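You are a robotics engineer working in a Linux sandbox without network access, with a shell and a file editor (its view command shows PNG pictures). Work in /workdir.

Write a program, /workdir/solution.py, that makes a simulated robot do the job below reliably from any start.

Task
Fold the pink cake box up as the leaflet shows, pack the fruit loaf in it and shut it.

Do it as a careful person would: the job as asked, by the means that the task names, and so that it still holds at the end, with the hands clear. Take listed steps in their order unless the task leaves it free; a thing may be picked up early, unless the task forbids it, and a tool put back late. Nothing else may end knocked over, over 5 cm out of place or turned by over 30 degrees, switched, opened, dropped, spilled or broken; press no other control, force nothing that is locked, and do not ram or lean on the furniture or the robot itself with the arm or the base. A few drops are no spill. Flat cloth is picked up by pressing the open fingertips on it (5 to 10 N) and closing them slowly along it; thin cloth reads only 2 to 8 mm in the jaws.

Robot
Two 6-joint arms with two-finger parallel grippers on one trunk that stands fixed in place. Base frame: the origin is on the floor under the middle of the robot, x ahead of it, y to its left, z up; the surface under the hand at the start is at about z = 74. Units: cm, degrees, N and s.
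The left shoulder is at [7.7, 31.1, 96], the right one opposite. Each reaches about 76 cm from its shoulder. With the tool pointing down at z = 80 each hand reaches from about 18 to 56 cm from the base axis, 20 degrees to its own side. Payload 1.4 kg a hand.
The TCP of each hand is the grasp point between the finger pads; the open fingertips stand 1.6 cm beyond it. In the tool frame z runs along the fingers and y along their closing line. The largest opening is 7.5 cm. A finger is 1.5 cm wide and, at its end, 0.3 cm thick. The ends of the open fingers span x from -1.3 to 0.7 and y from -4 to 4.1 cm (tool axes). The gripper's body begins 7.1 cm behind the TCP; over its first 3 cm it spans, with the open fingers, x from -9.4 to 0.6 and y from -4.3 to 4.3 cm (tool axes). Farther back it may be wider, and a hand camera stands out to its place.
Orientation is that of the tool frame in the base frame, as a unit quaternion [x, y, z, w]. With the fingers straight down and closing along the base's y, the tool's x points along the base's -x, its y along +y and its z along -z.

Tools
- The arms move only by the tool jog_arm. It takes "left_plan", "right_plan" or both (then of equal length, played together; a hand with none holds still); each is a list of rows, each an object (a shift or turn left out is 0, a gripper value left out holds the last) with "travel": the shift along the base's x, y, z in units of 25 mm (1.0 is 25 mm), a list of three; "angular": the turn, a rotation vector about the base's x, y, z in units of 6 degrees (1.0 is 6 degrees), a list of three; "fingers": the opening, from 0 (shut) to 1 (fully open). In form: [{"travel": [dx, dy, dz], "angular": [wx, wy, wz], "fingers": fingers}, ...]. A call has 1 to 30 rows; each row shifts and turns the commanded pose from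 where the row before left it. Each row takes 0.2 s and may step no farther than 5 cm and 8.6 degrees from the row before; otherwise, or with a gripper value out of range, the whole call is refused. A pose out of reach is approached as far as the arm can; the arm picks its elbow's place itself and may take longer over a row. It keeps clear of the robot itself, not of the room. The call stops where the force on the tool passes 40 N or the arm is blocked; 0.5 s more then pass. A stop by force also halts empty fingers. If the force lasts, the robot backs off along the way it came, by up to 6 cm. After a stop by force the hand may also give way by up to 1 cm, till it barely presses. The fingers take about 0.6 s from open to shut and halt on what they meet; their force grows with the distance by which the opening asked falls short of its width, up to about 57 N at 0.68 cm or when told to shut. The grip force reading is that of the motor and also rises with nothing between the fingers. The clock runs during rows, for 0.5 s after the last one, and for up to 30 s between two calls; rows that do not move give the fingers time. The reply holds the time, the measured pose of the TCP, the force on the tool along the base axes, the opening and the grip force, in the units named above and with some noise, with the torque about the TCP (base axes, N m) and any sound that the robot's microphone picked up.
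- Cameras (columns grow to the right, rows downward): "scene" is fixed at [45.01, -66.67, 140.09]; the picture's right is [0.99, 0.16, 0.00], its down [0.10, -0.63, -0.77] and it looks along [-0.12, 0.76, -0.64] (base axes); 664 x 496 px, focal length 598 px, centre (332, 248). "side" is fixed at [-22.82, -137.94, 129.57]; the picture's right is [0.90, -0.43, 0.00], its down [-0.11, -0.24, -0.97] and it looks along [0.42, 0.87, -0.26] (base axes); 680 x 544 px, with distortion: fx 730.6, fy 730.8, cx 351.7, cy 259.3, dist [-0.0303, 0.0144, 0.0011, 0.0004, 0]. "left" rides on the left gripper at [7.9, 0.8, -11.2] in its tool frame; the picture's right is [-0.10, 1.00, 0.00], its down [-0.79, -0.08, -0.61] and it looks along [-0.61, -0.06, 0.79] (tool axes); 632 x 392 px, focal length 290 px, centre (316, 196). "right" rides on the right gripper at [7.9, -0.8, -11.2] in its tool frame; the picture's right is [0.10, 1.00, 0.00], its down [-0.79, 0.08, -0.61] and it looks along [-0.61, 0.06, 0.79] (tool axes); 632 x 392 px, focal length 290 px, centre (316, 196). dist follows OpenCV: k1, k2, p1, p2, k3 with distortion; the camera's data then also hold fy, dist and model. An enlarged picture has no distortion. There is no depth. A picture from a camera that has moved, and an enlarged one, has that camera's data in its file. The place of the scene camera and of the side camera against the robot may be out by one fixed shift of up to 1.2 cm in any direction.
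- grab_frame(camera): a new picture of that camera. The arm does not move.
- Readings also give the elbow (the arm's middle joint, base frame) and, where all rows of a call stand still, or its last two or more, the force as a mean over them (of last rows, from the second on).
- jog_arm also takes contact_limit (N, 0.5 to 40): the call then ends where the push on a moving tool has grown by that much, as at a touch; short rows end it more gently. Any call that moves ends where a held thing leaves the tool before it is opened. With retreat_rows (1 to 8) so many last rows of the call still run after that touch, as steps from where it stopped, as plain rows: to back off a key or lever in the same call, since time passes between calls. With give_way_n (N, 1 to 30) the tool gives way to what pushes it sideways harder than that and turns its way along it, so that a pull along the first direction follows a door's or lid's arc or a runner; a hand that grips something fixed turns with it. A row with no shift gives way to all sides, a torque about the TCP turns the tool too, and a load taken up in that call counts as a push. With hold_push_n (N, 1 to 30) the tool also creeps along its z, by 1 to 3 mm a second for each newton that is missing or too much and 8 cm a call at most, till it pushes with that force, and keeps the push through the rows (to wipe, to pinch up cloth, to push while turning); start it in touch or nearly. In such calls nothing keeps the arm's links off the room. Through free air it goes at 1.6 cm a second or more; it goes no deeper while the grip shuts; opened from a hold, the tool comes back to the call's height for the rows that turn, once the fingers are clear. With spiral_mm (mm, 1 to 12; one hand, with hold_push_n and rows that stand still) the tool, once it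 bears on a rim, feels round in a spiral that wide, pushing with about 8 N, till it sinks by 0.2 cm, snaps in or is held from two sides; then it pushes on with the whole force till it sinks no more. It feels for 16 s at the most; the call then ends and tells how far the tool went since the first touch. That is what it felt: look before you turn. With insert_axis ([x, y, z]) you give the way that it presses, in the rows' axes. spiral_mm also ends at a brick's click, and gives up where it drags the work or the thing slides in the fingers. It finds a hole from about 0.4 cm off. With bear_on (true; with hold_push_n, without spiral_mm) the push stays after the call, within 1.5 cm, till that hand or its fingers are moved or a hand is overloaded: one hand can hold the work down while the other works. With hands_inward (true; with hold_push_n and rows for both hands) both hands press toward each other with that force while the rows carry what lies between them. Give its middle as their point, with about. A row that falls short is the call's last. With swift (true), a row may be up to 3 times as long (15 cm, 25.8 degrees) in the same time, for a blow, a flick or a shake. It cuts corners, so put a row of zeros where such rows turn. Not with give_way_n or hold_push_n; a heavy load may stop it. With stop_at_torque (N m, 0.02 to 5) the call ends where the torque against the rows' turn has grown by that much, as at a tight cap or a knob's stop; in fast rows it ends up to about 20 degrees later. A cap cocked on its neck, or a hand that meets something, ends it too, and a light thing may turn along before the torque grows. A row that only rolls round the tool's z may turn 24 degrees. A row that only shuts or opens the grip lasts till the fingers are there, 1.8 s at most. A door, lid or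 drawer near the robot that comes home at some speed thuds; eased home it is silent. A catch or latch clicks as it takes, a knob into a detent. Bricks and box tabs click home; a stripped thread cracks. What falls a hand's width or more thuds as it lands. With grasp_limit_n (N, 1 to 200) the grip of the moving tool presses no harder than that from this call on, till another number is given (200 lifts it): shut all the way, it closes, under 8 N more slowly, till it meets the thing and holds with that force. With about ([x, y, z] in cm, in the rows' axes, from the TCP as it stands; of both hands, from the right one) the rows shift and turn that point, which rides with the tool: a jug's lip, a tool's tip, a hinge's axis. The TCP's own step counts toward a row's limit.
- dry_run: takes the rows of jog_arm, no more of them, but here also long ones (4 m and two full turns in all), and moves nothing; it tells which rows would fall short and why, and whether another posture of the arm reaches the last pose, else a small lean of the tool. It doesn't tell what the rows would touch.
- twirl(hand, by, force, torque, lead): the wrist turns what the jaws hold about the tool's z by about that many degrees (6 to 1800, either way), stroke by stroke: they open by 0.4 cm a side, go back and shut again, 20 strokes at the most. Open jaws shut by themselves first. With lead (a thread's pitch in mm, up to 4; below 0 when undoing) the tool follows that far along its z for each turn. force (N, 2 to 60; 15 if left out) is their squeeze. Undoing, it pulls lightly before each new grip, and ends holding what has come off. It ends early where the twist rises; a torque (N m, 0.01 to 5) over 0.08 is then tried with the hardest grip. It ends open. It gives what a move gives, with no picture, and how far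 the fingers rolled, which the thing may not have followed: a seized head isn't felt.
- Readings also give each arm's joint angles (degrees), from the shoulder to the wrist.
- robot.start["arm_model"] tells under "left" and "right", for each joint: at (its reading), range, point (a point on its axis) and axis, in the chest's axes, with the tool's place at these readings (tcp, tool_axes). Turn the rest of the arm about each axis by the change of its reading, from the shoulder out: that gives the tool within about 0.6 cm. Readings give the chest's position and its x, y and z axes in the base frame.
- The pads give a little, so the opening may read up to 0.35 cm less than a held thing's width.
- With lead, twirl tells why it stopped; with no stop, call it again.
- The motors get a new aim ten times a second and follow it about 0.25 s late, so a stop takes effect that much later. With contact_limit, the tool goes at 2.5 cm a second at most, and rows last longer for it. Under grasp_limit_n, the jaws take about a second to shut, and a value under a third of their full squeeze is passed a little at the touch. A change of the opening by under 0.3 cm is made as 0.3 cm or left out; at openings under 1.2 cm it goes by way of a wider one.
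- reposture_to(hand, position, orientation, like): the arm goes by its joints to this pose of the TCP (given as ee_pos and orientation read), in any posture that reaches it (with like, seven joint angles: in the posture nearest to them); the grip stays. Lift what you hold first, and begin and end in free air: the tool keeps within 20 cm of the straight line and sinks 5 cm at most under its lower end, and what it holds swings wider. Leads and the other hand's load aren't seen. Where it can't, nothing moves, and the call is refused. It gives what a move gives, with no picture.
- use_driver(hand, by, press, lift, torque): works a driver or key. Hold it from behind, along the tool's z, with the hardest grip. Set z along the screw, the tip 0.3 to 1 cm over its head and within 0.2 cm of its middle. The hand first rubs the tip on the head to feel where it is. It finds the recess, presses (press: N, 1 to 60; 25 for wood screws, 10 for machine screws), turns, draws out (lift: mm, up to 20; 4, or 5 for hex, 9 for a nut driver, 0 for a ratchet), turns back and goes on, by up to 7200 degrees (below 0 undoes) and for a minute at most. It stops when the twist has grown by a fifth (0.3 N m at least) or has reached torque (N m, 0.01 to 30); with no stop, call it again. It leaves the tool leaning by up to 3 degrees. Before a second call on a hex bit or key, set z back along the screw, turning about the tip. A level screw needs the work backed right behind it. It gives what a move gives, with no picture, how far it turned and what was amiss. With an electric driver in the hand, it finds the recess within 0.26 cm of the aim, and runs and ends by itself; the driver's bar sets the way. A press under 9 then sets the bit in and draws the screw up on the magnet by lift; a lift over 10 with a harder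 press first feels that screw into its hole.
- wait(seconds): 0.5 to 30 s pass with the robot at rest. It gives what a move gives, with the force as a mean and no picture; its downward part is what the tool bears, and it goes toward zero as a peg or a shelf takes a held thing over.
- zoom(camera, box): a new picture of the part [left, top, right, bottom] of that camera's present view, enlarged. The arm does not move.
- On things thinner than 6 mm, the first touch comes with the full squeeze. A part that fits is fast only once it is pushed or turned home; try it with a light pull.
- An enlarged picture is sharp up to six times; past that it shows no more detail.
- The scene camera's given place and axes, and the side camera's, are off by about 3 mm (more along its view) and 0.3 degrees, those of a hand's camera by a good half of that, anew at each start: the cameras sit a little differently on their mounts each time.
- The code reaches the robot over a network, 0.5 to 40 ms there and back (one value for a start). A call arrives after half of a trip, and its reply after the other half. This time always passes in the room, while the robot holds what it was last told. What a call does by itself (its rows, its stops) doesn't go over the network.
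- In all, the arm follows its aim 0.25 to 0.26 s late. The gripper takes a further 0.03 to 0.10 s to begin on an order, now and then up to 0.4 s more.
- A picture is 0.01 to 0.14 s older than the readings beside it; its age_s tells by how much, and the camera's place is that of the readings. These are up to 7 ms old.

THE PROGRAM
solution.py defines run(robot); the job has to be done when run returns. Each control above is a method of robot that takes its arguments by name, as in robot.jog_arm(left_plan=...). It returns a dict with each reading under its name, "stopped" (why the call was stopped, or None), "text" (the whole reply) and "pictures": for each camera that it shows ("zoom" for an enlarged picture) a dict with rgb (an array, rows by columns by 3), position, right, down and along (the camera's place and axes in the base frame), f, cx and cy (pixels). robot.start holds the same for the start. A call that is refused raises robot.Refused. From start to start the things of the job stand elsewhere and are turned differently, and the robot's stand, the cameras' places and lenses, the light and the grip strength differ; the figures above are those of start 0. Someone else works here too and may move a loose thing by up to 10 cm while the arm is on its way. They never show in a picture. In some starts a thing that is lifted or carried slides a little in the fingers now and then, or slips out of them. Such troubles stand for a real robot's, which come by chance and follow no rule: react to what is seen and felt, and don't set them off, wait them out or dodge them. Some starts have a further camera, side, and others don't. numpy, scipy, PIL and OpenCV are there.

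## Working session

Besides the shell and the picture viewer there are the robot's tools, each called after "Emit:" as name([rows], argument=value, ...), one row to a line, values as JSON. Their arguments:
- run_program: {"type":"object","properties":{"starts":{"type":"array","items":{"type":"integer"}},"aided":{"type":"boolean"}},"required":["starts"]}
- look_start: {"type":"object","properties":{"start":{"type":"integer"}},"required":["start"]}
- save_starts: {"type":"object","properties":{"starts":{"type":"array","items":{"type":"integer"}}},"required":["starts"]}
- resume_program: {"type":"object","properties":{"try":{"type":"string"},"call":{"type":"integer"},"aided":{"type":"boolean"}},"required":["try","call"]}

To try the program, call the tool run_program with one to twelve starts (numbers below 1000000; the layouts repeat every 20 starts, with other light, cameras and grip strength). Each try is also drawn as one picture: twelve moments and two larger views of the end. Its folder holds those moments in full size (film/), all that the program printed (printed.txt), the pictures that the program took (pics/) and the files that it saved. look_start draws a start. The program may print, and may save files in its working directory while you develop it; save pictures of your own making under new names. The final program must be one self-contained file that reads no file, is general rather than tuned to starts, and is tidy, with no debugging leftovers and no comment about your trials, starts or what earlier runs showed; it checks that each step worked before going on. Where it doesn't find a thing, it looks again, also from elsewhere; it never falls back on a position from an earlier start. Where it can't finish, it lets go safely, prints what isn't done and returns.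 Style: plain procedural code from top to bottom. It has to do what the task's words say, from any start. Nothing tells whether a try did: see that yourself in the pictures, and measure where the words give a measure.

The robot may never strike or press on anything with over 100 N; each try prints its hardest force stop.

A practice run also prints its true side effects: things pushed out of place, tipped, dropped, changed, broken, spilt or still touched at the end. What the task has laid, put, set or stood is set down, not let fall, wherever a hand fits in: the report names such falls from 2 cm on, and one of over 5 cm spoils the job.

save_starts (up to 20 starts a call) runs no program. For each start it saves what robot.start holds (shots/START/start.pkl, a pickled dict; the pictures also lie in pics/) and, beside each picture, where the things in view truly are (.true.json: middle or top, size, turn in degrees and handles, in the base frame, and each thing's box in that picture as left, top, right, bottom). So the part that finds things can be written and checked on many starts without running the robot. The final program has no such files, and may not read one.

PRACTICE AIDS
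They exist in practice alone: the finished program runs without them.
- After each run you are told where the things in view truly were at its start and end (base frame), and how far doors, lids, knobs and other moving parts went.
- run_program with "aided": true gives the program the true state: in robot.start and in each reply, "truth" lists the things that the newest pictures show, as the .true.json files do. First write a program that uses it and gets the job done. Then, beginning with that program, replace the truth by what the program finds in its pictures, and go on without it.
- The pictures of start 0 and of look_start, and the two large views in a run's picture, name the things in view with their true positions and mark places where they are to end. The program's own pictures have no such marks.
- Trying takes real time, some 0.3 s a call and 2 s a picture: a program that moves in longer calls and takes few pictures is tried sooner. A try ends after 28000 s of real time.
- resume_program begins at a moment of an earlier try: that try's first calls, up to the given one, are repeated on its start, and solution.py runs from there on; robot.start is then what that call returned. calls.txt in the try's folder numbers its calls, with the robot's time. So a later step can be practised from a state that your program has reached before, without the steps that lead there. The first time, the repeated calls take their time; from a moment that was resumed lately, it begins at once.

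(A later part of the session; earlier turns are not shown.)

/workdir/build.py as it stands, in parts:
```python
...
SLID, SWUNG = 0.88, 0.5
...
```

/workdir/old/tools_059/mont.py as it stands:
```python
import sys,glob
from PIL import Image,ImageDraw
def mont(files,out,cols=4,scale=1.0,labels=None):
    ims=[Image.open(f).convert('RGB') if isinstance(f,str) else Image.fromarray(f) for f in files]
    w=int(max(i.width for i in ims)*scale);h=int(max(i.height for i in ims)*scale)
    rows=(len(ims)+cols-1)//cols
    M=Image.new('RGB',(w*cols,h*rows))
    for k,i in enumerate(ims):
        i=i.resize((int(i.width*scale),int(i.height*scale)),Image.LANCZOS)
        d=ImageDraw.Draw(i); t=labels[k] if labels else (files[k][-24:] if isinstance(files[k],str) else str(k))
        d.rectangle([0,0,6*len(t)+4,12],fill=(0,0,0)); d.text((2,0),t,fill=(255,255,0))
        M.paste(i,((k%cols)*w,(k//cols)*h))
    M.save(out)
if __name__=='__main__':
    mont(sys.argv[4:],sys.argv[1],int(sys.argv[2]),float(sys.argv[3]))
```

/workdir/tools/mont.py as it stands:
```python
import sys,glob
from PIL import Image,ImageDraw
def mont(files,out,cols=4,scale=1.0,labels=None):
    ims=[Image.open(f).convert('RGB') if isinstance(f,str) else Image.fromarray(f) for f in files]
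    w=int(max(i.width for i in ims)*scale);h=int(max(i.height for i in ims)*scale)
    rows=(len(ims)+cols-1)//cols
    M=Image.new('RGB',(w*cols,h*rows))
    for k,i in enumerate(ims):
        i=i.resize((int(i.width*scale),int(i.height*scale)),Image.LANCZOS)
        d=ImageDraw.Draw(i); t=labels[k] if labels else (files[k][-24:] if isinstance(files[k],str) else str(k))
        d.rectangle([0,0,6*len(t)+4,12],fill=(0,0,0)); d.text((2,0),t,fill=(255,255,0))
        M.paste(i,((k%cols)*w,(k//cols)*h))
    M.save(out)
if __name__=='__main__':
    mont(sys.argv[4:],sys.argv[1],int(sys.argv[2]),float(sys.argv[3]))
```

```bash
cd /workdir && P=runs/123_start156/pics && python3 tools/mont.py v/a.png 3 0.75 $P/475_left.png $P/476_right.png $P/484_left.png $P/485_right.png $P/492_right.png $P/494_right.png $P/496_right.png $P/498_right.png $P/500_right.png $P/502_right.png $P/526_left.png $P/527_right.png && python3 tools/mont.py v/b.png 3 0.75 $P/538_scene.png $P/539_right.png $P/540_left.png $P/574_left.png $P/575_right.png $P/581_right.png $P/583_right.png $P/585_right.png $P/611_left.png $P/612_right.png $P/623_scene.png $P/624_right.png
```

```text
(no output)
```

View /workdir/v/a.png

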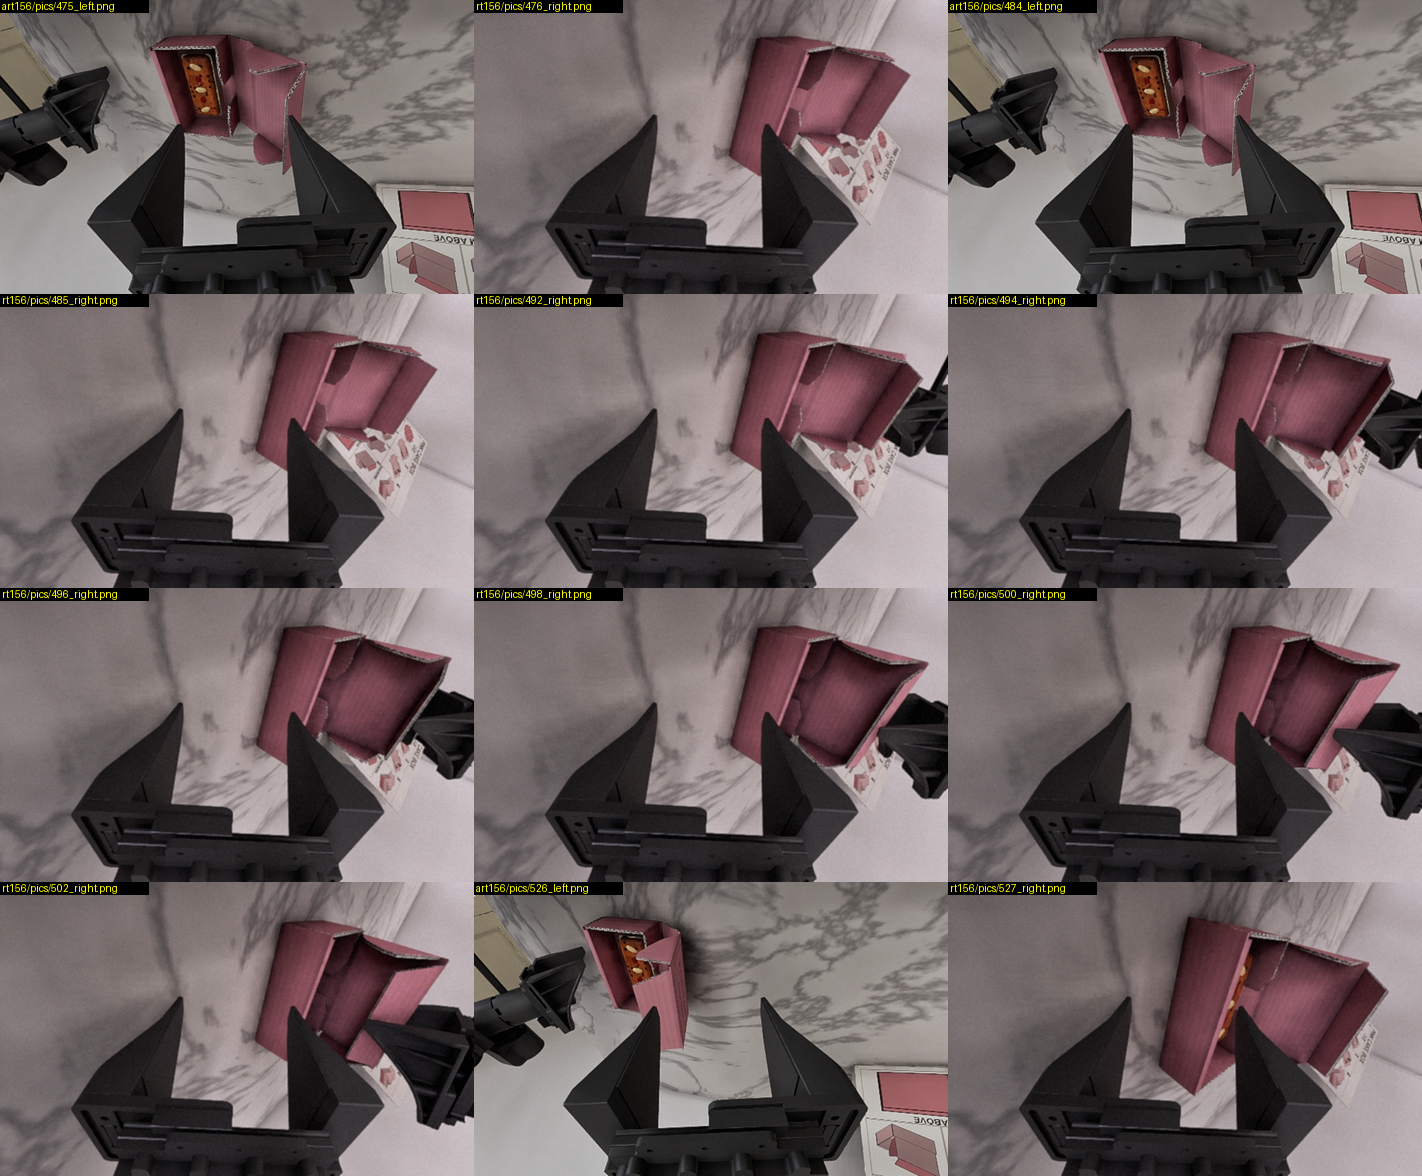

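View /workdir/v/b.png

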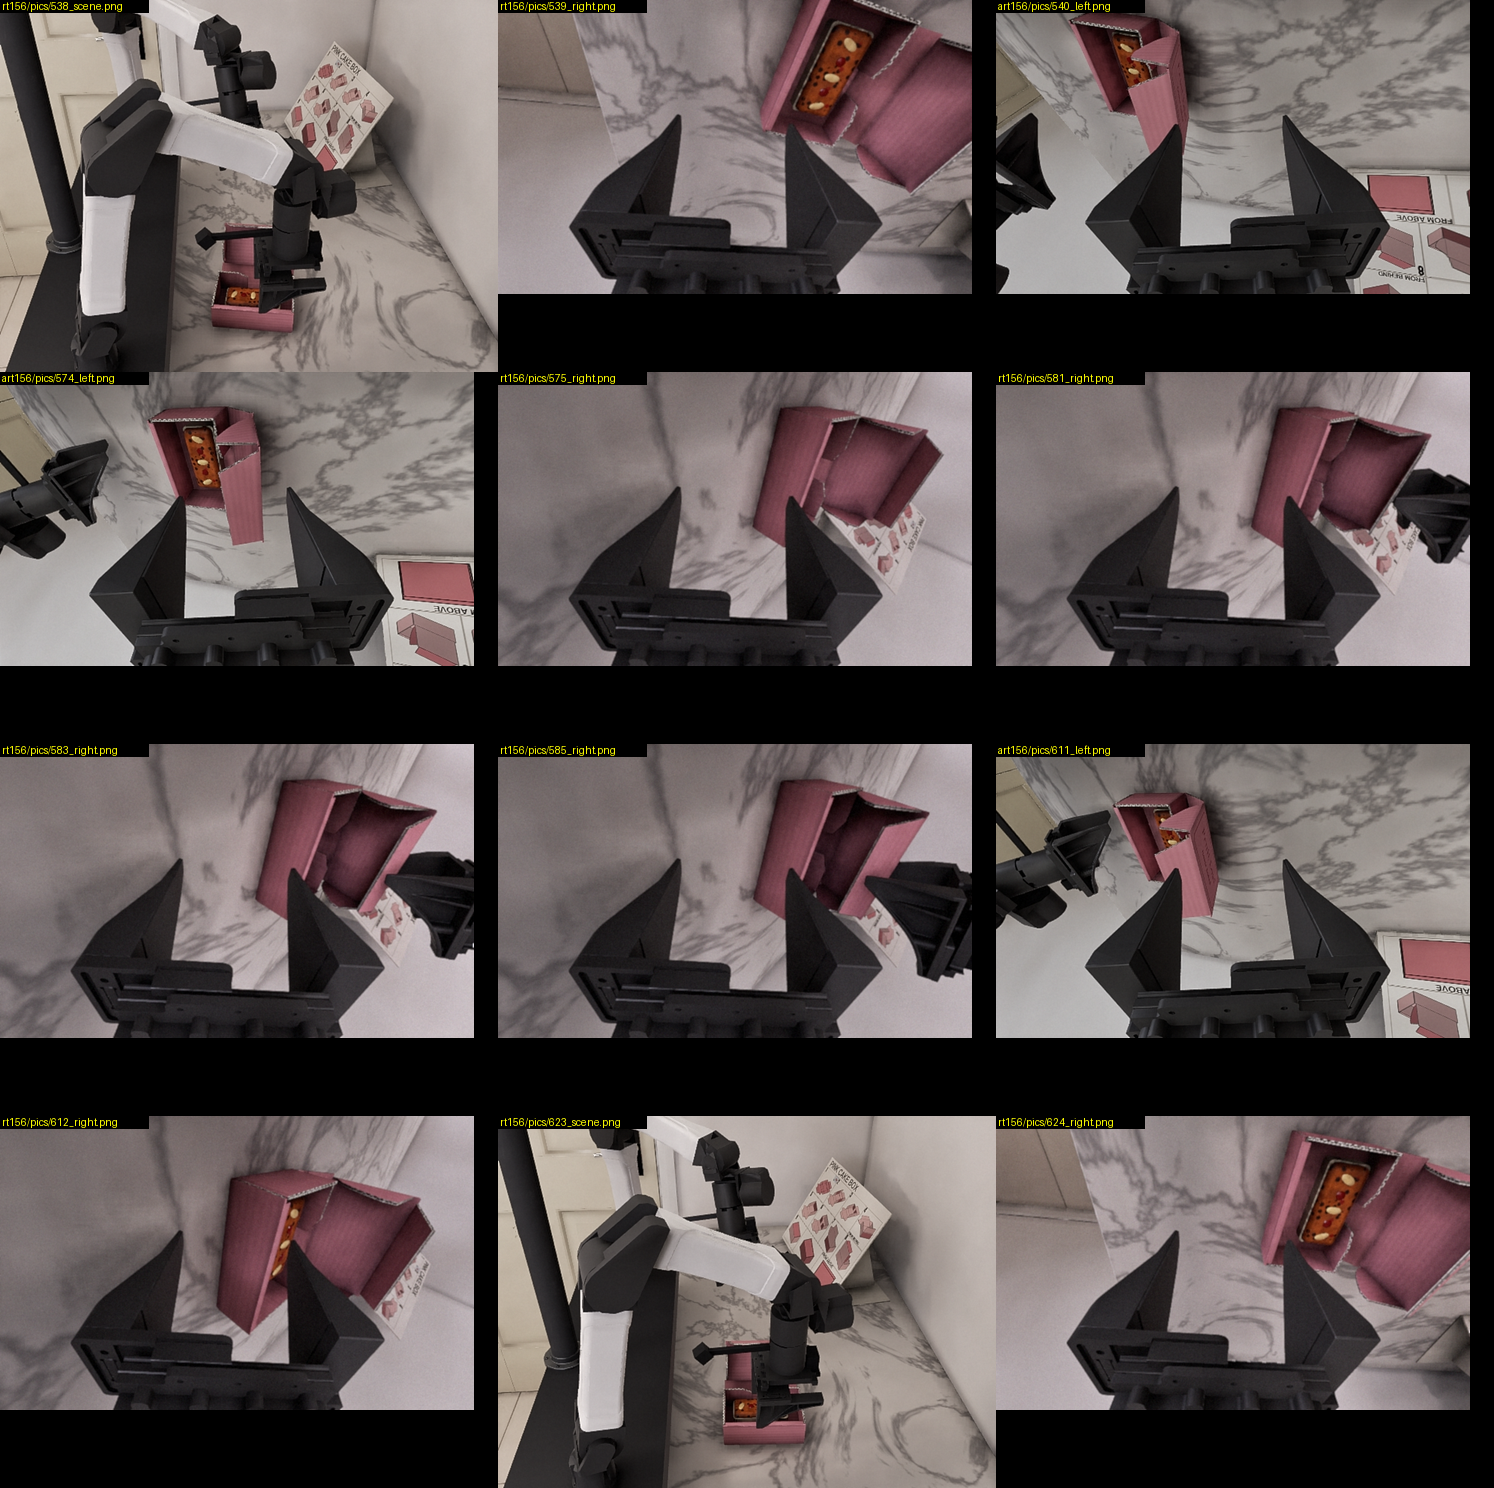

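```bash
cd /workdir && python3 - <<'E'
import cv2,numpy as np
P='runs/123_start156/pics/'
ims=[]
for n,b in (('484_left',(180,20,440,260)),('574_left',(170,20,430,260)),('502_right',(330,20,590,260)),('585_right',(330,20,590,260))):
    im=cv2.imread(P+n+'.png')[b[1]:b[3],b[0]:b[2]]
    im=cv2.resize(im,None,fx=2.6,fy=2.6,interpolation=cv2.INTER_CUBIC)
    ims.append(np.clip(im*1.4,0,255).astype(np.uint8))
cv2.imwrite('v/a.png',np.vstack([np.hstack(ims[:2]),np.hstack(ims[2:])]))
E
cat /tmp/stub2.py; cat src/model.py; cat mk.sh
```

```text
def run(robot):
    print('\n'.join(l for l in robot.start['text'].split('\n') if not l.startswith(('truth','[','{',' ','chest'))))
    for c in ('right','left','scene'): robot.grab_frame(camera=c)


# ---------------------------------------------------------------- the blank

TABLE = 74.0
CARD = 0.28


def sym(half):
    return half + [(-x, y) for x, y in half[::-1]]


def make_panels():
    """Panels of the flat blank in its own frame (x to its right side, y to the lid, z from mid-card):
    parent, a point on the crease, the crease's axis, outline."""
    P = {'base': (None, None, None, sym([(7.65, -5.15), (7.65, 5.15)])),
         'front': ('base', (0, -5.15), (-1, 0), sym([(7.8, -10.45), (7.8, -5.15)])),
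         'top': ('front', (0, -10.45), (-1, 0), sym([(7.4, -11.13), (7.4, -10.45)])),
         'inner': ('top', (0, -11.13), (-1, 0),
                   sym([(2.35, -16.25), (2.55, -16.55), (5.75, -16.55), (5.95, -16.25), (7.1, -16.25), (7.35, -11.13)])),
         'back': ('base', (0, 5.15), (1, 0), sym([(7.68, 5.15), (7.68, 10.46)])),
         'lid': ('back', (0, 10.46), (1, 0), sym([(7.25, 10.46), (7.25, 19.8)])),
         'flap': ('lid', (0, 19.8), (1, 0), sym([(6.7, 19.8), (5.6, 24.3)]))}
    wing = [(7.25, 11.15), (8.2, 11.3), (9.1, 11.9), (10.0, 12.85), (10.9, 14.25), (11.8, 16.15), (11.8, 17.4), (7.25, 19.1)]
    for s, n in ((1, 'R'), (-1, 'L')):
        P['side' + n] = ('base', (7.65 * s, 0), (0, -s), [(s * x, y) for x, y in
                         [(7.65, -4.85), (12.97, -4.85), (12.97, 4.85), (7.65, 4.85)]])
        P['wing' + n] = ('lid', (7.22 * s, 0), (0, -s), [(s * x, y) for x, y in wing])
        for t, m in ((-1, 'fear'), (1, 'bear')):
            P[m + n] = ('side' + n, (0, 4.82 * t), (t, 0), [(s * x, t * y) for x, y in
                        [(7.98, 4.85), (12.8, 4.85), (12.8, 8.85), (11.85, 10.83), (7.98, 10.83)]])
    out = {}
    for name, (parent, point, axis, poly) in P.items():
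        poly = np.array(poly, float)
        if cv2.contourArea(poly.astype(np.float32), True) < 0:
            poly = poly[::-1]
        out[name] = {'parent': parent, 'poly': poly,
                     'point': parent and np.r_[point, 0.0], 'axis': parent and np.r_[axis, 0.0]}
    return out


PANELS = make_panels()
CREASES = [n for n in PANELS if n != 'base']
SLOTS = [np.array([(a, -4.75), (a, -4.3), (b, -4.3), (b, -4.75)]) for a, b in ((2.38, 6.03), (-6.03, -2.38))]


def box_frame(x, y, yaw):
    return pose(turn([0, 0, 1], yaw), [x, y, TABLE + CARD / 2])


def panel_frames(B, angles):
    """Each panel's frame, for a base at B and these crease angles."""
    F = {'base': B}
    for n in CREASES:
        p = PANELS[n]
        F[n] = F[p['parent']] @ hinge(p['point'], p['axis'], angles.get(n, 0.0))
    return F


def apply(T, P):
    return np.asarray(P, float) @ T[:3, :3].T + T[:3, 3]


def camera_pose(pic):
    U, _, Vt = np.linalg.svd(np.array([pic['right'], pic['down'], pic['along']]).T)
    return pose(U @ Vt, pic['position'])


def project(pic, C, P):
    Q = (np.asarray(P, float) - C[:3, 3]) @ C[:3, :3]
    z = np.maximum(Q[..., 2], 0.5)
    return np.stack([pic['cx'] + pic['f'] * Q[..., 0] / z, pic['cy'] + pic['f'] * Q[..., 1] / z], -1) - 0.5


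def outline_samples(step=0.45):
    """Points along the panels' outlines: (panel, place, outward normal, is it a cut edge)."""
    out = {}
    for name, p in PANELS.items():
        rows = []
        for poly in [p['poly']] + (SLOTS if name == 'base' else []):
            for a, b in zip(poly, np.roll(poly, -1, 0)):
                L = np.linalg.norm(b - a)
                n = np.array([b[1] - a[1], a[0] - b[0]]) / L
                k = int(L / step)
                for t in (np.arange(k) + 0.5) / max(k, 1):
                    x = a + t * (b - a)
                    probe = tuple(x + 0.12 * n)
                    joined = poly is p['poly'] and any(
                        (o == p['parent'] or PANELS[o]['parent'] == name) and
                        cv2.pointPolygonTest(PANELS[o]['poly'].astype(np.float32), probe, False) > 0 for o in PANELS)
                    rows.append([*x, *n, not joined])
        out[name] = np.array(rows)
    return out


SAMPLES = outline_samples()
#!/bin/bash
# mk.sh final | mk.sh 'python lines for the dev build'
cd /workdir; cat src/kin.py src/model.py src/see.py src/est.py src/find.py src/move.py src/task.py > build.py
if [ "$1" != final ]; then cat src/dev.py >> build.py; echo -e "$1" >> build.py; [ -n "$2" ] && cat "$2" >> build.py; fi
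python3 -m py_compile build.py && cp build.py solution.py
```

View /workdir/v/a.png

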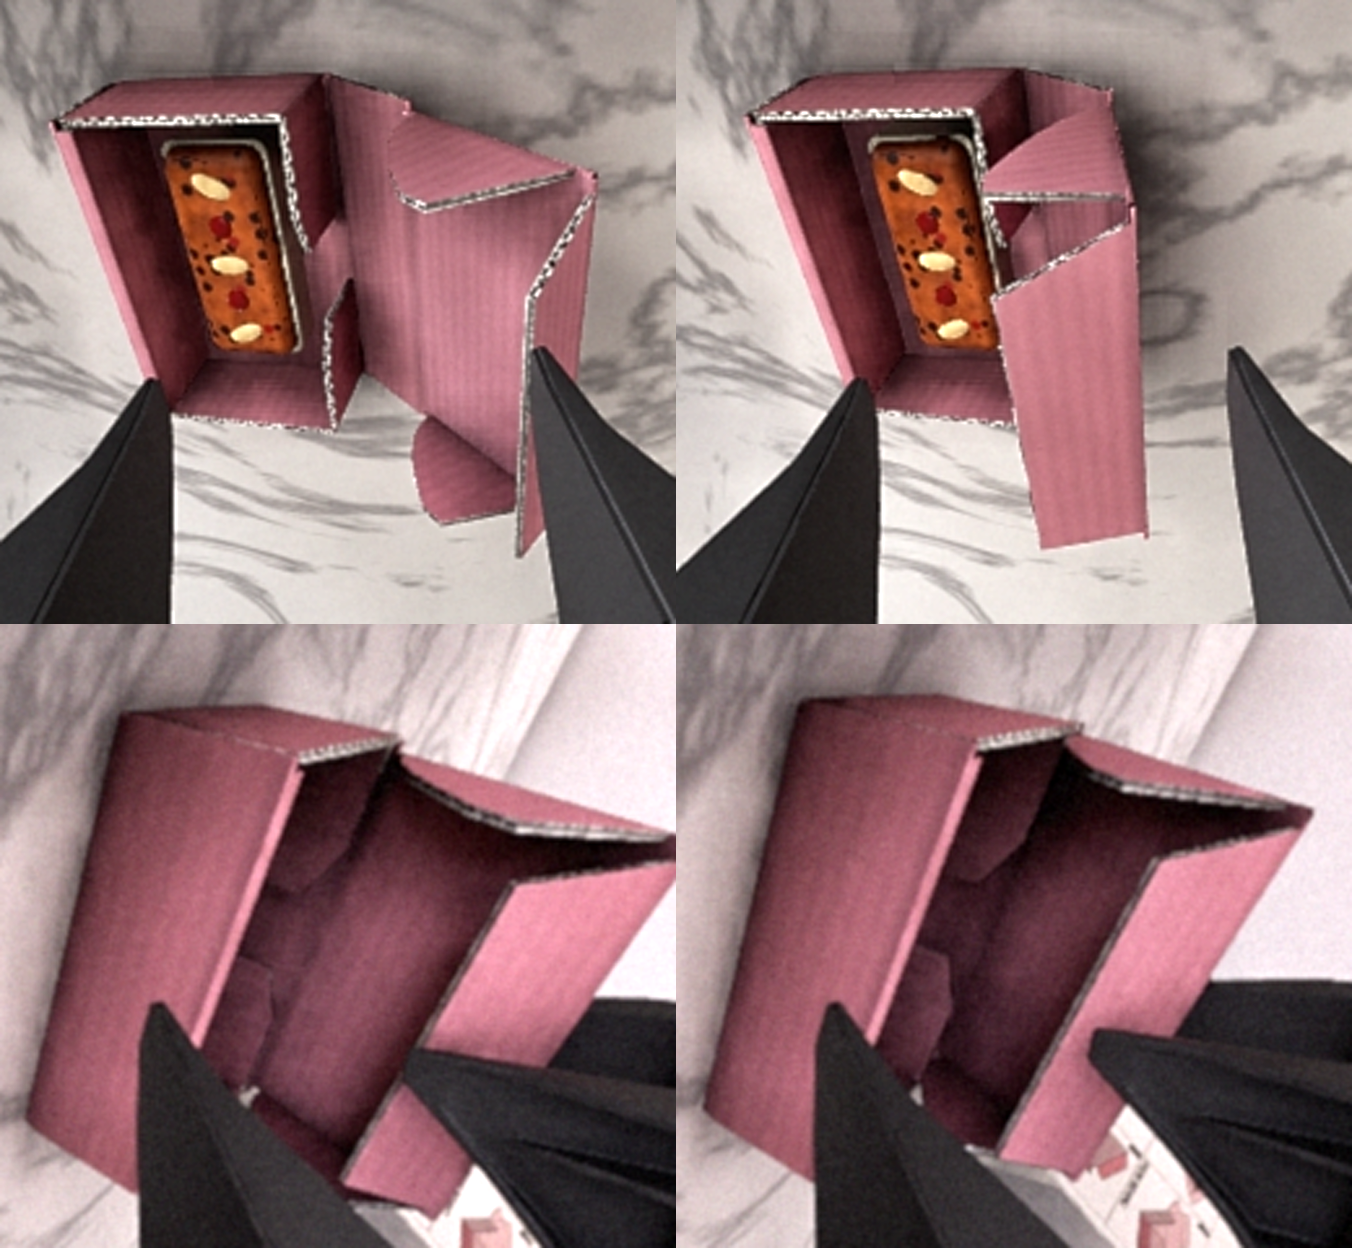

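```bash
cd /workdir && cat > solution.py <<'E'
def run(robot):
    r=robot.grab_frame(camera='right')
    T={t['name']:t for t in r.get('truth',[])}
    T.update({t['name']:t for t in robot.grab_frame(camera='scene').get('truth',[])})
    print(' '.join('%s %.0f'%(n[14:],t['now']) for n,t in T.items() if 'now' in t))
    for n in('pink cake box','fruit loaf'):
        if n in T: print(n,T[n]['centre'],T[n]['yaw'],T[n].get('tilt'))
    print(r['left_ee_pos'],r['left_force'],r['left_width'])
    robot.grab_frame(camera='left')
E
```

```text
(no output)
```

Emit:
resume_program(try="123_start156", call=454, aided=true)

```text
start 156: the program crashed; ended at 739 s after 2 calls; force stops 0; side effects: cake box lid is still touched; cake box flap is still touched; picture: runs/124_start156/film.png
truly, at the start (base frame, cm): pink cake box middle [28.7, 17.2, 74.1], turned -23.0 degrees; fruit loaf middle [34.6, -8.3, 75.5], turned -3.0 degrees; pink cake box inside top [28.7, 17.4, 74.3], turned -23.0 degrees; pink cake box lid middle [34.6, 31.1, 74.1], turned to -0.0 degrees (shut 90.0, open 0.0); pink cake box right lid wing middle [43.0, 27.8, 74.1], turned to 0.0 degrees (shut 90.0, open 0.0); pink cake box back wall middle [31.8, 24.4, 74.1], turned to -0.0 degrees (shut 90.0, open 0.0); pink cake box lid flap middle [37.4, 37.4, 74.1], turned to -0.0 degrees (shut 90.0, open 0.0); pink cake box right back ear middle [41.2, 20.3, 74.1], turned to 0.0 degrees (shut 90.0, open 0.0); pink cake box left lid wing middle [26.5, 34.9, 74.1], turned to 0.0 degrees (shut 90.0, open 0.0); pink cake box right front ear middle [35.0, 6.0, 74.1], turned to -0.0 degrees (shut 90.0, open 0.0); pink cake box left back ear middle [22.3, 28.4, 74.1], turned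 to 0.0 degrees (shut 90.0, open 0.0); pink cake box inner wall middle [23.2, 4.6, 74.1], turned to 0.0 degrees (shut 90.0, open 0.0); pink cake box wall top middle [24.4, 7.3, 74.1], turned to -0.0 degrees (shut 90.0, open 0.0); pink cake box right side middle [38.1, 13.2, 74.1], turned to -0.0 degrees (shut 90.0, open 0.0); pink cake box front wall middle [25.6, 10.1, 74.1], turned to -0.0 degrees (shut 90.0, open 0.0); pink cake box left side middle [19.2, 21.3, 74.1], turned to -0.0 degrees (shut 90.0, open 0.0)
truly, at the end (base frame, cm): pink cake box middle [32.8, -2.7, 74.1], turned -3.0 degrees; fruit loaf middle [32.5, -2.6, 75.8], turned -3.0 degrees; pink cake box inside top [32.8, -2.5, 74.3], turned -3.0 degrees; pink cake box lid flap middle [32.8, -2.2, 86.7], turned to 115.1 degrees (shut 90.0, open 0.0); pink cake box lid middle [33.0, 0.9, 83.9], turned to 18.6 degrees (shut 90.0, open 0.0); pink cake box right lid wing middle [40.0, -1.3, 83.5], turned to 93.2 degrees (shut 90.0, open 0.0); pink cake box left lid wing middle [25.8, -0.5, 83.5], turned to 92.2 degrees (shut 90.0, open 0.0); pink cake box wall top middle [32.5, -7.5, 79.5], turned to 88.1 degrees (shut 90.0, open 0.0); pink cake box back wall middle [33.1, 2.4, 76.8], turned to 90.3 degrees (shut 90.0, open 0.0); pink cake box left back ear middle [28.3, 2.3, 76.8], turned to 92.1 degrees (shut 90.0, open 0.0); pink cake box right back ear middle [37.8, 1.9, 76.8], turned to 89.8 degrees (shut 90.0, open 0.0); pink cake box inner wall middle [32.5, -7.2, 76.9], turned to 91.1 degrees (shut 90.0, open 0.0); pink cake box front wall middle [32.5, -7.9, 76.8], turned to 89.5 degrees (shut 90.0, open 0.0); pink cake box right side middle [40.4, -3.1, 76.8], turned to 89.6 degrees (shut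 90.0, open 0.0); pink cake box left side middle [25.1, -2.3, 76.8], turned to 89.2 degrees (shut 90.0, open 0.0); pink cake box right front ear middle [37.2, -7.8, 76.8], turned to 89.6 degrees (shut 90.0, open 0.0)
truly, parts that move: pink cake box lid turns from 90 (shut) to 0 (open) degrees: -0 at the start, -3.8 to 18.7 on the way, 18.6 at the end; pink cake box right lid wing turns from 90 (shut) to 0 (open) degrees: 0 at the start, 0 to 157.2 on the way, 93.2 at the end; pink cake box back wall turns from 90 (shut) to 0 (open) degrees: -0 at the start, -0.5 to 90.5 on the way, 90.3 at the end; pink cake box lid flap turns from 90 (shut) to 0 (open) degrees: -0 at the start, -18.5 to 115.1 on the way, 115.1 at the end; pink cake box right back ear turns from 90 (shut) to 0 (open) degrees: 0 at the start, -27.9 to 148.3 on the way, 89.8 at the end; pink cake box left lid wing turns from 90 (shut) to 0 (open) degrees: 0 at the start, 0 to 155.3 on the way, 92.2 at the end; pink cake box right front ear turns from 90 (shut) to 0 (open) degrees: -0 at the start, -27.9 to 145.5 on the way, 89.6 at the end; pink cake box left back ear turns from 90 (shut) to 0 (open) degrees: 0 at the start, -26.8 to 155.5 on the way, 92.1 at the end
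lid flap 115 lid 19 right lid wing 93 left lid wing 92 wall top 88 back wall 90 left back ear 92 right back ear 90 inner wall 91 front wall 90 right side 90 left side 89 right front ear 90
pink cake box [32.8, -2.7, 74.1] -3.0 0
fruit loaf [32.5, -2.6, 75.8] -3.0 0
Traceback (most recent call last):
  File "solution.py", line 8, in run
    print(r['left_ee_pos'],r['left_force'],r['left_width'])
          ~^^^^^^^^^^^^^^^
KeyError: 'left_ee_pos'
```

```bash
cd /workdir && cat > solution.py <<'E'
def run(robot):
    r=robot.start
    print([(k,r[k]) for k in ('left_ee_pos','left_force','left_width','stopped') if k in r])
    for c in ('right','left','scene'): robot.grab_frame(camera=c)
E
grep -n "^FOR_\|^JAWS" src/task.py; cat src/find.py | sed -n 1,100p; cat tools/cl.sh
```

```text
7:FOR_SIDES, FOR_FRONT, FOR_BACK, FOR_LID = (39, -0.5, -90), (37.5, -5, 0), (36, -11, 0), (33, -2.3, -3)
8:FOR_BACK_EAR = {-1: (41, -9, -2), 1: FOR_BACK}
9:FOR_WING = {-1: (48.5, -10, 18), 1: (37, -13, 31)}
10:JAWS = 5.0


# ---------------------------------------------------------------- finding the box and the loaf

CELL = 0.5
GRID = np.stack(np.meshgrid(np.arange(-10, 90, CELL), np.arange(-50, 62, CELL), [TABLE + CARD], indexing='ij'), -1)[:, :, 0]


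def wrap(deg):
    return (deg + 180) % 360 - 180


def tally(views, x):
    """How many outline points are found in the views, and how many should be: those before other card needn't."""
    hits = total = 0
    for view in views:
        place_camera(view, x)
        R, target, ok = match_outline(view, frames(x), 4)
        found = ok & (np.linalg.norm(target - R[:, 4:6], axis=1) < 3)
        backed = profiles(render(view, frames(x)), R[:, 4:6], R[:, 6:8], np.array([6.0]))[:, 0] > 0 if len(R) else found
        hits, total = hits + found.sum(), total + (found | ~backed).sum()
    return hits, total


def agreement(views, x):
    hits, total = tally(views, x)
    return hits / max(total, 60)


def likeness(views, x):
    """Rates an estimate: outline that is there counts for it; outline that isn't, and wrongly coloured areas, against it."""
    hits, total = tally(views, x)
    wrong = 0
    for view in views:
        drawn = render(view, frames(x), 4) > 0
        seen, blind = (m[2::4, 2::4][:drawn.shape[0], :drawn.shape[1]] for m in (view['mask'], view['hidden'] | view['crust']))
        wrong += ((drawn != seen) & ~blind).sum()
    return hits - 0.5 * (total - hits) - 0.15 * wrong


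def scan_crease(views, name, angles):
    """Sets a crease to that one of the angles at which the box is most like the views."""
    def at(a):
        x = S['x'].copy()
        x[ANGLE_AT[name]] = a
        return x
    expect(4, **{name: max(angles, key=lambda a: likeness(views, at(a)))})


def table_map(view):
    """What a view says of each cell of the table: above 0 where pink card hides it, below 0 where it is bare."""
    u = project(view['pic'], view['C'], GRID).astype(np.float32)
    evidence = np.where(view['mask'], 1, np.where(view['hidden'], 0, -0.5)).astype(np.float32)
    weight = ((GRID - view['C'][:3, 3]) @ view['C'][:3, 2] > 3) * (1 if view['name'] in HANDS else 2)
    return (cv2.remap(evidence, u[..., 0], u[..., 1], cv2.INTER_NEAREST) * weight).astype(np.float32)


def shadow(view, x, half=56):
    """The cells round the box's middle that it hides from the camera."""
    out, eye = np.zeros((2 * half + 1, 2 * half + 1), np.float32), view['C'][:3, 3]
    for name, T in frames(x).items():
        P = apply(T, np.c_[PANELS[name]['poly'], np.zeros(len(PANELS[name]['poly']))])
        P = eye + (P - eye) * ((TABLE + CARD - eye[2]) / np.minimum(P[:, 2] - eye[2], -2))[:, None]
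        cv2.fillPoly(out, [np.round((P[:, 1::-1] - x[1::-1]) / CELL + half).astype(np.int32)], 1)
    return out


def likely_places(views):
    """Tries the box, folded as it is, at all places and turns. Returns the three best unlike ones."""
    maps, found, best = [table_map(v) for v in views], [], []
    near = np.linalg.norm(GRID[..., :2] - [38, 8], axis=2) < 36
    for yaw in range(-180, 180, 6):
        x = np.r_[S['x'][:2], yaw, S['x'][3:]]
        score = near * sum(cv2.dilate(cv2.filter2D(m, -1, shadow(v, x), borderType=cv2.BORDER_CONSTANT),
                                      np.ones((9, 9) if v['name'] in HANDS else (3, 3))) for v, m in zip(views, maps))
        cell = np.unravel_index(np.argmax(cv2.GaussianBlur(score, (0, 0), 2)), score.shape)
        found.append((score.max(), *GRID[cell][:2], yaw))
    for _, *place in sorted(found, reverse=True):
        if all(abs(wrap(place[2] - p[2])) > 25 for p in best):
            best.append(place)
    return best[:3]


def fit_creases(views, spans, ranges):
    """As fit; the creases whose angle is in doubt are first searched for over their ranges (low, high)."""
    loosen(**{name: 15 for name in ranges})
    x, P = fit(views, S['x'], spans)
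    if not ranges:
        return x, P
    before, S['x'] = S['x'], x
    for name in list(ranges) * min(len(ranges), 2):
        scan_crease(views, name, np.arange(ranges[name][0], ranges[name][1] + 1, 4))
        before[ANGLE_AT[name]] = angle(name)
    x, S['x'] = S['x'], before
    return fit(views, x, (6, 4, 3, 3))


def locate_box(views, **ranges):
    """Finds the box anywhere in the views. Tells whether it did."""
    before, fits = (S['x'], S['P']), []
#!/bin/bash
# closing summary
cd /workdir; for f in $(for a in "$@"; do ls runs/$a*/log.txt; done); do echo $f; sed -n '/^STEP 15/,$p' $f | grep -v "^ t \|clear_hands\|NOTE.*head" | awk '/^ [ms] (bring|shut_lid|let_go)/{match($0,/<[^>]*>/);a=substr($0,RSTART,RLENGTH); match($0,/e \[[^]]*\]/); split(substr($0,RSTART+3,RLENGTH-4),e," "); printf "%s%s ", a, (e[2]!=l?"y" e[2]:""); l=e[2]; next} /^LOOK/{next} /TROUBLE|END|Trace|Error|GAVE/{print "\n  " substr($0,1,170)}'; done
```

Emit:
resume_program(try="123_start156", call=459, aided=true)

```text
start 156: the program ran to its end; ended at 743 s after 3 calls; force stops 0; side effects: cake box lid is still touched; cake box flap is still touched; picture: runs/125_start156/film.png
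truly, at the start (base frame, cm): pink cake box middle [28.7, 17.2, 74.1], turned -23.0 degrees; fruit loaf middle [34.6, -8.3, 75.5], turned -3.0 degrees; pink cake box inside top [28.7, 17.4, 74.3], turned -23.0 degrees; pink cake box lid middle [34.6, 31.1, 74.1], turned to -0.0 degrees (shut 90.0, open 0.0); pink cake box right lid wing middle [43.0, 27.8, 74.1], turned to 0.0 degrees (shut 90.0, open 0.0); pink cake box back wall middle [31.8, 24.4, 74.1], turned to -0.0 degrees (shut 90.0, open 0.0); pink cake box lid flap middle [37.4, 37.4, 74.1], turned to -0.0 degrees (shut 90.0, open 0.0); pink cake box right back ear middle [41.2, 20.3, 74.1], turned to 0.0 degrees (shut 90.0, open 0.0); pink cake box left lid wing middle [26.5, 34.9, 74.1], turned to 0.0 degrees (shut 90.0, open 0.0); pink cake box right front ear middle [35.0, 6.0, 74.1], turned to -0.0 degrees (shut 90.0, open 0.0); pink cake box left back ear middle [22.3, 28.4, 74.1], turned to 0.0 degrees (shut 90.0, open 0.0); pink cake box inner wall middle [23.2, 4.6, 74.1], turned to 0.0 degrees (shut 90.0, open 0.0); pink cake box wall top middle [24.4, 7.3, 74.1], turned to -0.0 degrees (shut 90.0, open 0.0); pink cake box right side middle [38.1, 13.2, 74.1], turned to -0.0 degrees (shut 90.0, open 0.0); pink cake box front wall middle [25.6, 10.1, 74.1], turned to -0.0 degrees (shut 90.0, open 0.0); pink cake box left side middle [19.2, 21.3, 74.1], turned to -0.0 degrees (shut 90.0, open 0.0)
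truly, at the end (base frame, cm): pink cake box middle [32.7, -3.6, 74.1], turned -3.0 degrees; fruit loaf middle [32.4, -3.4, 75.8], turned -3.0 degrees; pink cake box lid flap middle [32.7, -4.2, 85.6], turned to 119.6 degrees (shut 90.0, open 0.0); pink cake box lid middle [32.9, -0.8, 83.5], turned to 29.6 degrees (shut 90.0, open 0.0); pink cake box right lid wing middle [39.9, -2.9, 82.8], turned to 93.2 degrees (shut 90.0, open 0.0); pink cake box wall top middle [32.4, -8.4, 79.5], turned to 88.1 degrees (shut 90.0, open 0.0); pink cake box left lid wing middle [25.7, -2.0, 82.8], turned to 92.2 degrees (shut 90.0, open 0.0); pink cake box back wall middle [33.0, 1.6, 76.8], turned to 90.5 degrees (shut 90.0, open 0.0); pink cake box inner wall middle [32.4, -8.0, 76.9], turned to 91.1 degrees (shut 90.0, open 0.0); pink cake box front wall middle [32.4, -8.8, 76.8], turned to 89.5 degrees (shut 90.0, open 0.0); pink cake box right back ear middle [37.7, 0.9, 76.8], turned to 90.1 degrees (shut 90.0, open 0.0); pink cake box left back ear middle [28.3, 1.4, 76.8], turned to 92.1 degrees (shut 90.0, open 0.0); pink cake box right side middle [40.4, -4.0, 76.8], turned to 89.6 degrees (shut 90.0, open 0.0); pink cake box left side middle [25.0, -3.1, 76.8], turned to 89.2 degrees (shut 90.0, open 0.0)
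truly, parts that move: pink cake box lid turns from 90 (shut) to 0 (open) degrees: -0 at the start, -0 to 31.1 on the way, 29.6 at the end; pink cake box right lid wing turns from 90 (shut) to 0 (open) degrees: 0 at the start, 0 to 93.2 on the way, 93.2 at the end; pink cake box back wall turns from 90 (shut) to 0 (open) degrees: -0 at the start, -0 to 90.5 on the way, 90.5 at the end; pink cake box lid flap turns from 90 (shut) to 0 (open) degrees: -0 at the start, -0 to 119.8 on the way, 119.6 at the end; pink cake box right back ear turns from 90 (shut) to 0 (open) degrees: 0 at the start, 0 to 90.1 on the way, 90.1 at the end; pink cake box left lid wing turns from 90 (shut) to 0 (open) degrees: 0 at the start, 0 to 92.2 on the way, 92.2 at the end; pink cake box right front ear turns from 90 (shut) to 0 (open) degrees: -0 at the start, -0 to -0 on the way, -0 at the end; pink cake box left back ear turns from 90 (shut) to 0 (open) degrees: 0 at the start, 0 to 92.1 on the way, 92.1 at the end
[('left_ee_pos', [32.53, -4.26, 84.99]), ('left_force', [1.9, -1.0, 3.7]), ('left_width', 5.02), ('stopped', None)]
```

```bash
cd /workdir
bash tools/cl.sh 092 094 095 2>&1 | cut -c1-420 | head -80; ls runs/095_start21 runs/094_start16 | head -40
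```

```text
runs/092_start0/log.txt
<40 1 67> <55 2 82> <64 4 93>y-0.03 <74 6 97>y-0.05 <86 8 100> <90 14 108> <90 27 110> <90 42 112>y-0.04 <90 43 112>y-0.14 <89 52 120> <89 53 119> <83 64 119> <84 67 117> <85 70 116> <86 74 114> <90 94 87>y-0.44 <88 93 87> 
  END back 88 bearL 90 bearR 90 fearL 90 fearR 90 flap 87 front 90 inner 88 lid 93 sideL 90 sideR 90 top 91 wingL 92 wingR 92 box [33.5 -2.7 -3. ] loaf [ 33.2  -2.7 176.   
runs/094_start11/log.txt
                 
  END back 88 bearL 90 bearR 90 fearL 90 fearR 90 flap 86 front 90 inner 88 lid 94 sideL 90 sideR 90 top 91 wingL 90 wingR 92 box [31.7 -2.3 -3. ] loaf [ 31.6  -2.4 177.   
runs/094_start16/log.txt
                 
  END back 88 bearL 90 bearR 90 fearL 90 fearR 90 flap 84 front 90 inner 88 lid 96 sideL 90 sideR 90 top 91 wingL 91 wingR 92 box [33.4 -2.2 -5. ] loaf [33.1 -2.2 -5.   1.8
runs/094_start17/log.txt
                 
  END back 88 bearL 90 bearR 90 fearL 90 fearR 90 flap 84 front 90 inner 88 lid 95 sideL 90 sideR 90 top 91 wingL 91 wingR 92 box [32.5 -2.7 -5. ] loaf [ 33.3  -2.9 176.   
runs/094_start18/log.txt
                 
  END back 88 bearL 90 bearR 90 fearL 90 fearR 90 flap 86 front 90 inner 87 lid 94 sideL 90 sideR 90 top 92 wingL 90 wingR 92 box [32.9 -2.  -4. ] loaf [ 32.5  -2.1 176.   
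runs/094_start19/log.txt
                 
  END back 88 bearL 90 bearR 90 fearL 90 fearR 90 flap 86 front 90 inner 91 lid 94 sideL 90 sideR 90 top 89 wingL 90 wingR 91 box [31.9 -1.7 -2. ] loaf [ 31.5  -1.7 178.   
runs/094_start4/log.txt
                 
  END back 88 bearL 90 bearR 90 fearL 90 fearR 90 flap 87 front 90 inner 88 lid 93 sideL 90 sideR 90 top 91 wingL 92 wingR 92 box [33.4 -2.2 -4. ] loaf [ 33.5  -2.3 176.   
runs/094_start6/log.txt
                 
  END back 88 bearL 90 bearR 90 fearL 90 fearR 90 flap 87 front 90 inner 88 lid 93 sideL 90 sideR 90 top 91 wingL 91 wingR 92 box [33.2 -1.5 -3. ] loaf [ 33.   -1.4 177.   
runs/095_start21/log.txt
                 
  END back 88 bearL 90 bearR 90 fearL 90 fearR 90 flap 86 front 90 inner 91 lid 93 sideL 90 sideR 90 top 88 wingL 91 wingR 92 box [32.7 -2.3 -3. ] loaf [32.5 -2.4 -4.   1.8
runs/095_start22/log.txt
                 
  END back 88 bearL 90 bearR 90 fearL 90 fearR 90 flap 85 front 90 inner 89 lid 95 sideL 90 sideR 90 top 90 wingL 92 wingR 91 box [31.8 -1.9 -3. ] loaf [ 32.   -1.8 177.   
runs/095_start23/log.txt
                 
  END back 88 bearL 90 bearR 90 fearL 90 fearR 90 flap 86 front 90 inner 90 lid 94 sideL 90 sideR 90 top 89 wingL 90 wingR 92 box [32.9 -1.7 -3. ] loaf [32.6 -1.6 -2.   1.8
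runs/095_start25/log.txt
                 
  END back 88 bearL 90 bearR 90 fearL 90 fearR 90 flap 86 front 90 inner 88 lid 93 sideL 90 sideR 90 top 91 wingL 91 wingR 92 box [33.1 -1.5 -2. ] loaf [ 32.3  -1.5 178.   
runs/095_start27/log.txt
                 
  END back 88 bearL 90 bearR 90 fearL 90 fearR 90 flap 86 front 90 inner 90 lid 94 sideL 90 sideR 90 top 90 wingL 91 wingR 92 box [33.  -1.8 -4. ] loaf [ 32.7  -2.  176.   
runs/095_start28/log.txt
                 
  END back 88 bearL 90 bearR 90 fearL 90 fearR 90 flap 86 front 90 inner 91 lid 94 sideL 90 sideR 90 top 88 wingL 90 wingR 92 box [32.4 -2.  -3. ] loaf [ 31.9  -1.8 177.   
runs/095_start29/log.txt
                 
  END back 88 bearL 90 bearR 90 fearL 90 fearR 90 flap 86 front 90 inner 94 lid 94 sideL 90 sideR 90 top 86 wingL 90 wingR 92 box [33.2 -1.6 -3. ] loaf [33.  -1.5 -3.   1.8
runs/095_start30/log.txt
                 
  END back 88 bearL 90 bearR 90 fearL 90 fearR 90 flap 86 front 90 inner 90 lid 93 sideL 90 sideR 90 top 89 wingL 91 wingR 92 box [33.  -2.7 -3. ] loaf [ 32.5  -2.6 177.   
runs/095_start32/log.txt
                 
  END back 88 bearL 90 bearR 90 fearL 90 fearR 90 flap 86 front 90 inner 88 lid 94 sideL 90 sideR 90 top 92 wingL 91 wingR 91 box [32.8 -2.  -3. ] loaf [ 32.6  -2.2 177.   
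runs/095_start33/log.txt
                 
  END back 88 bearL 90 bearR 90 fearL 90 fearR 90 flap 86 front 90 inner 92 lid 94 sideL 90 sideR 90 top 88 wingL 90 wingR 91 box [32.9 -2.6 -4. ] loaf [ 33.1  -2.5 176.   
runs/095_start34/log.txt
                 
  END back 88 bearL 90 bearR 90 fearL 90 fearR 90 flap 86 front 90 inner 87 lid 93 sideL 90 sideR 90 top 93 wingL 91 wingR 92 box [33.  -2.4 -3. ] loaf [33.5 -2.4 -3.   1.8
runs/095_start35/log.txt
                 
  END back 88 bearL 90 bearR 90 fearL 90 fearR 90 flap 86 front 90 inner 93 lid 93 sideL 90 sideR 90 top 86 wingL 91 wingR 92 box [34.  -2.2 -2. ] loaf [ 34.6  -2.1 177.   
runs/094_start16:
calls.txt
cp_0.pkl
cp_1.pkl
cp_10.pkl
cp_11.pkl
cp_12.pkl
cp_13.pkl
cp_14.pkl
cp_15.pkl
cp_2.pkl
cp_3.pkl
cp_4.pkl
cp_5.pkl
cp_6.pkl
cp_7.pkl
cp_8.pkl
cp_9.pkl
film.png
l001.pkl
l010.pkl
l014.pkl
l018.pkl
l022.pkl
l024.pkl
l026.pkl
l028.pkl
l030.pkl
l032.pkl
l034.pkl
l036.pkl
l038.pkl
l039.pkl
l040.pkl
l041.pkl
l043.pkl
l044.pkl
l045.pkl
l046.pkl
l048.pkl
```

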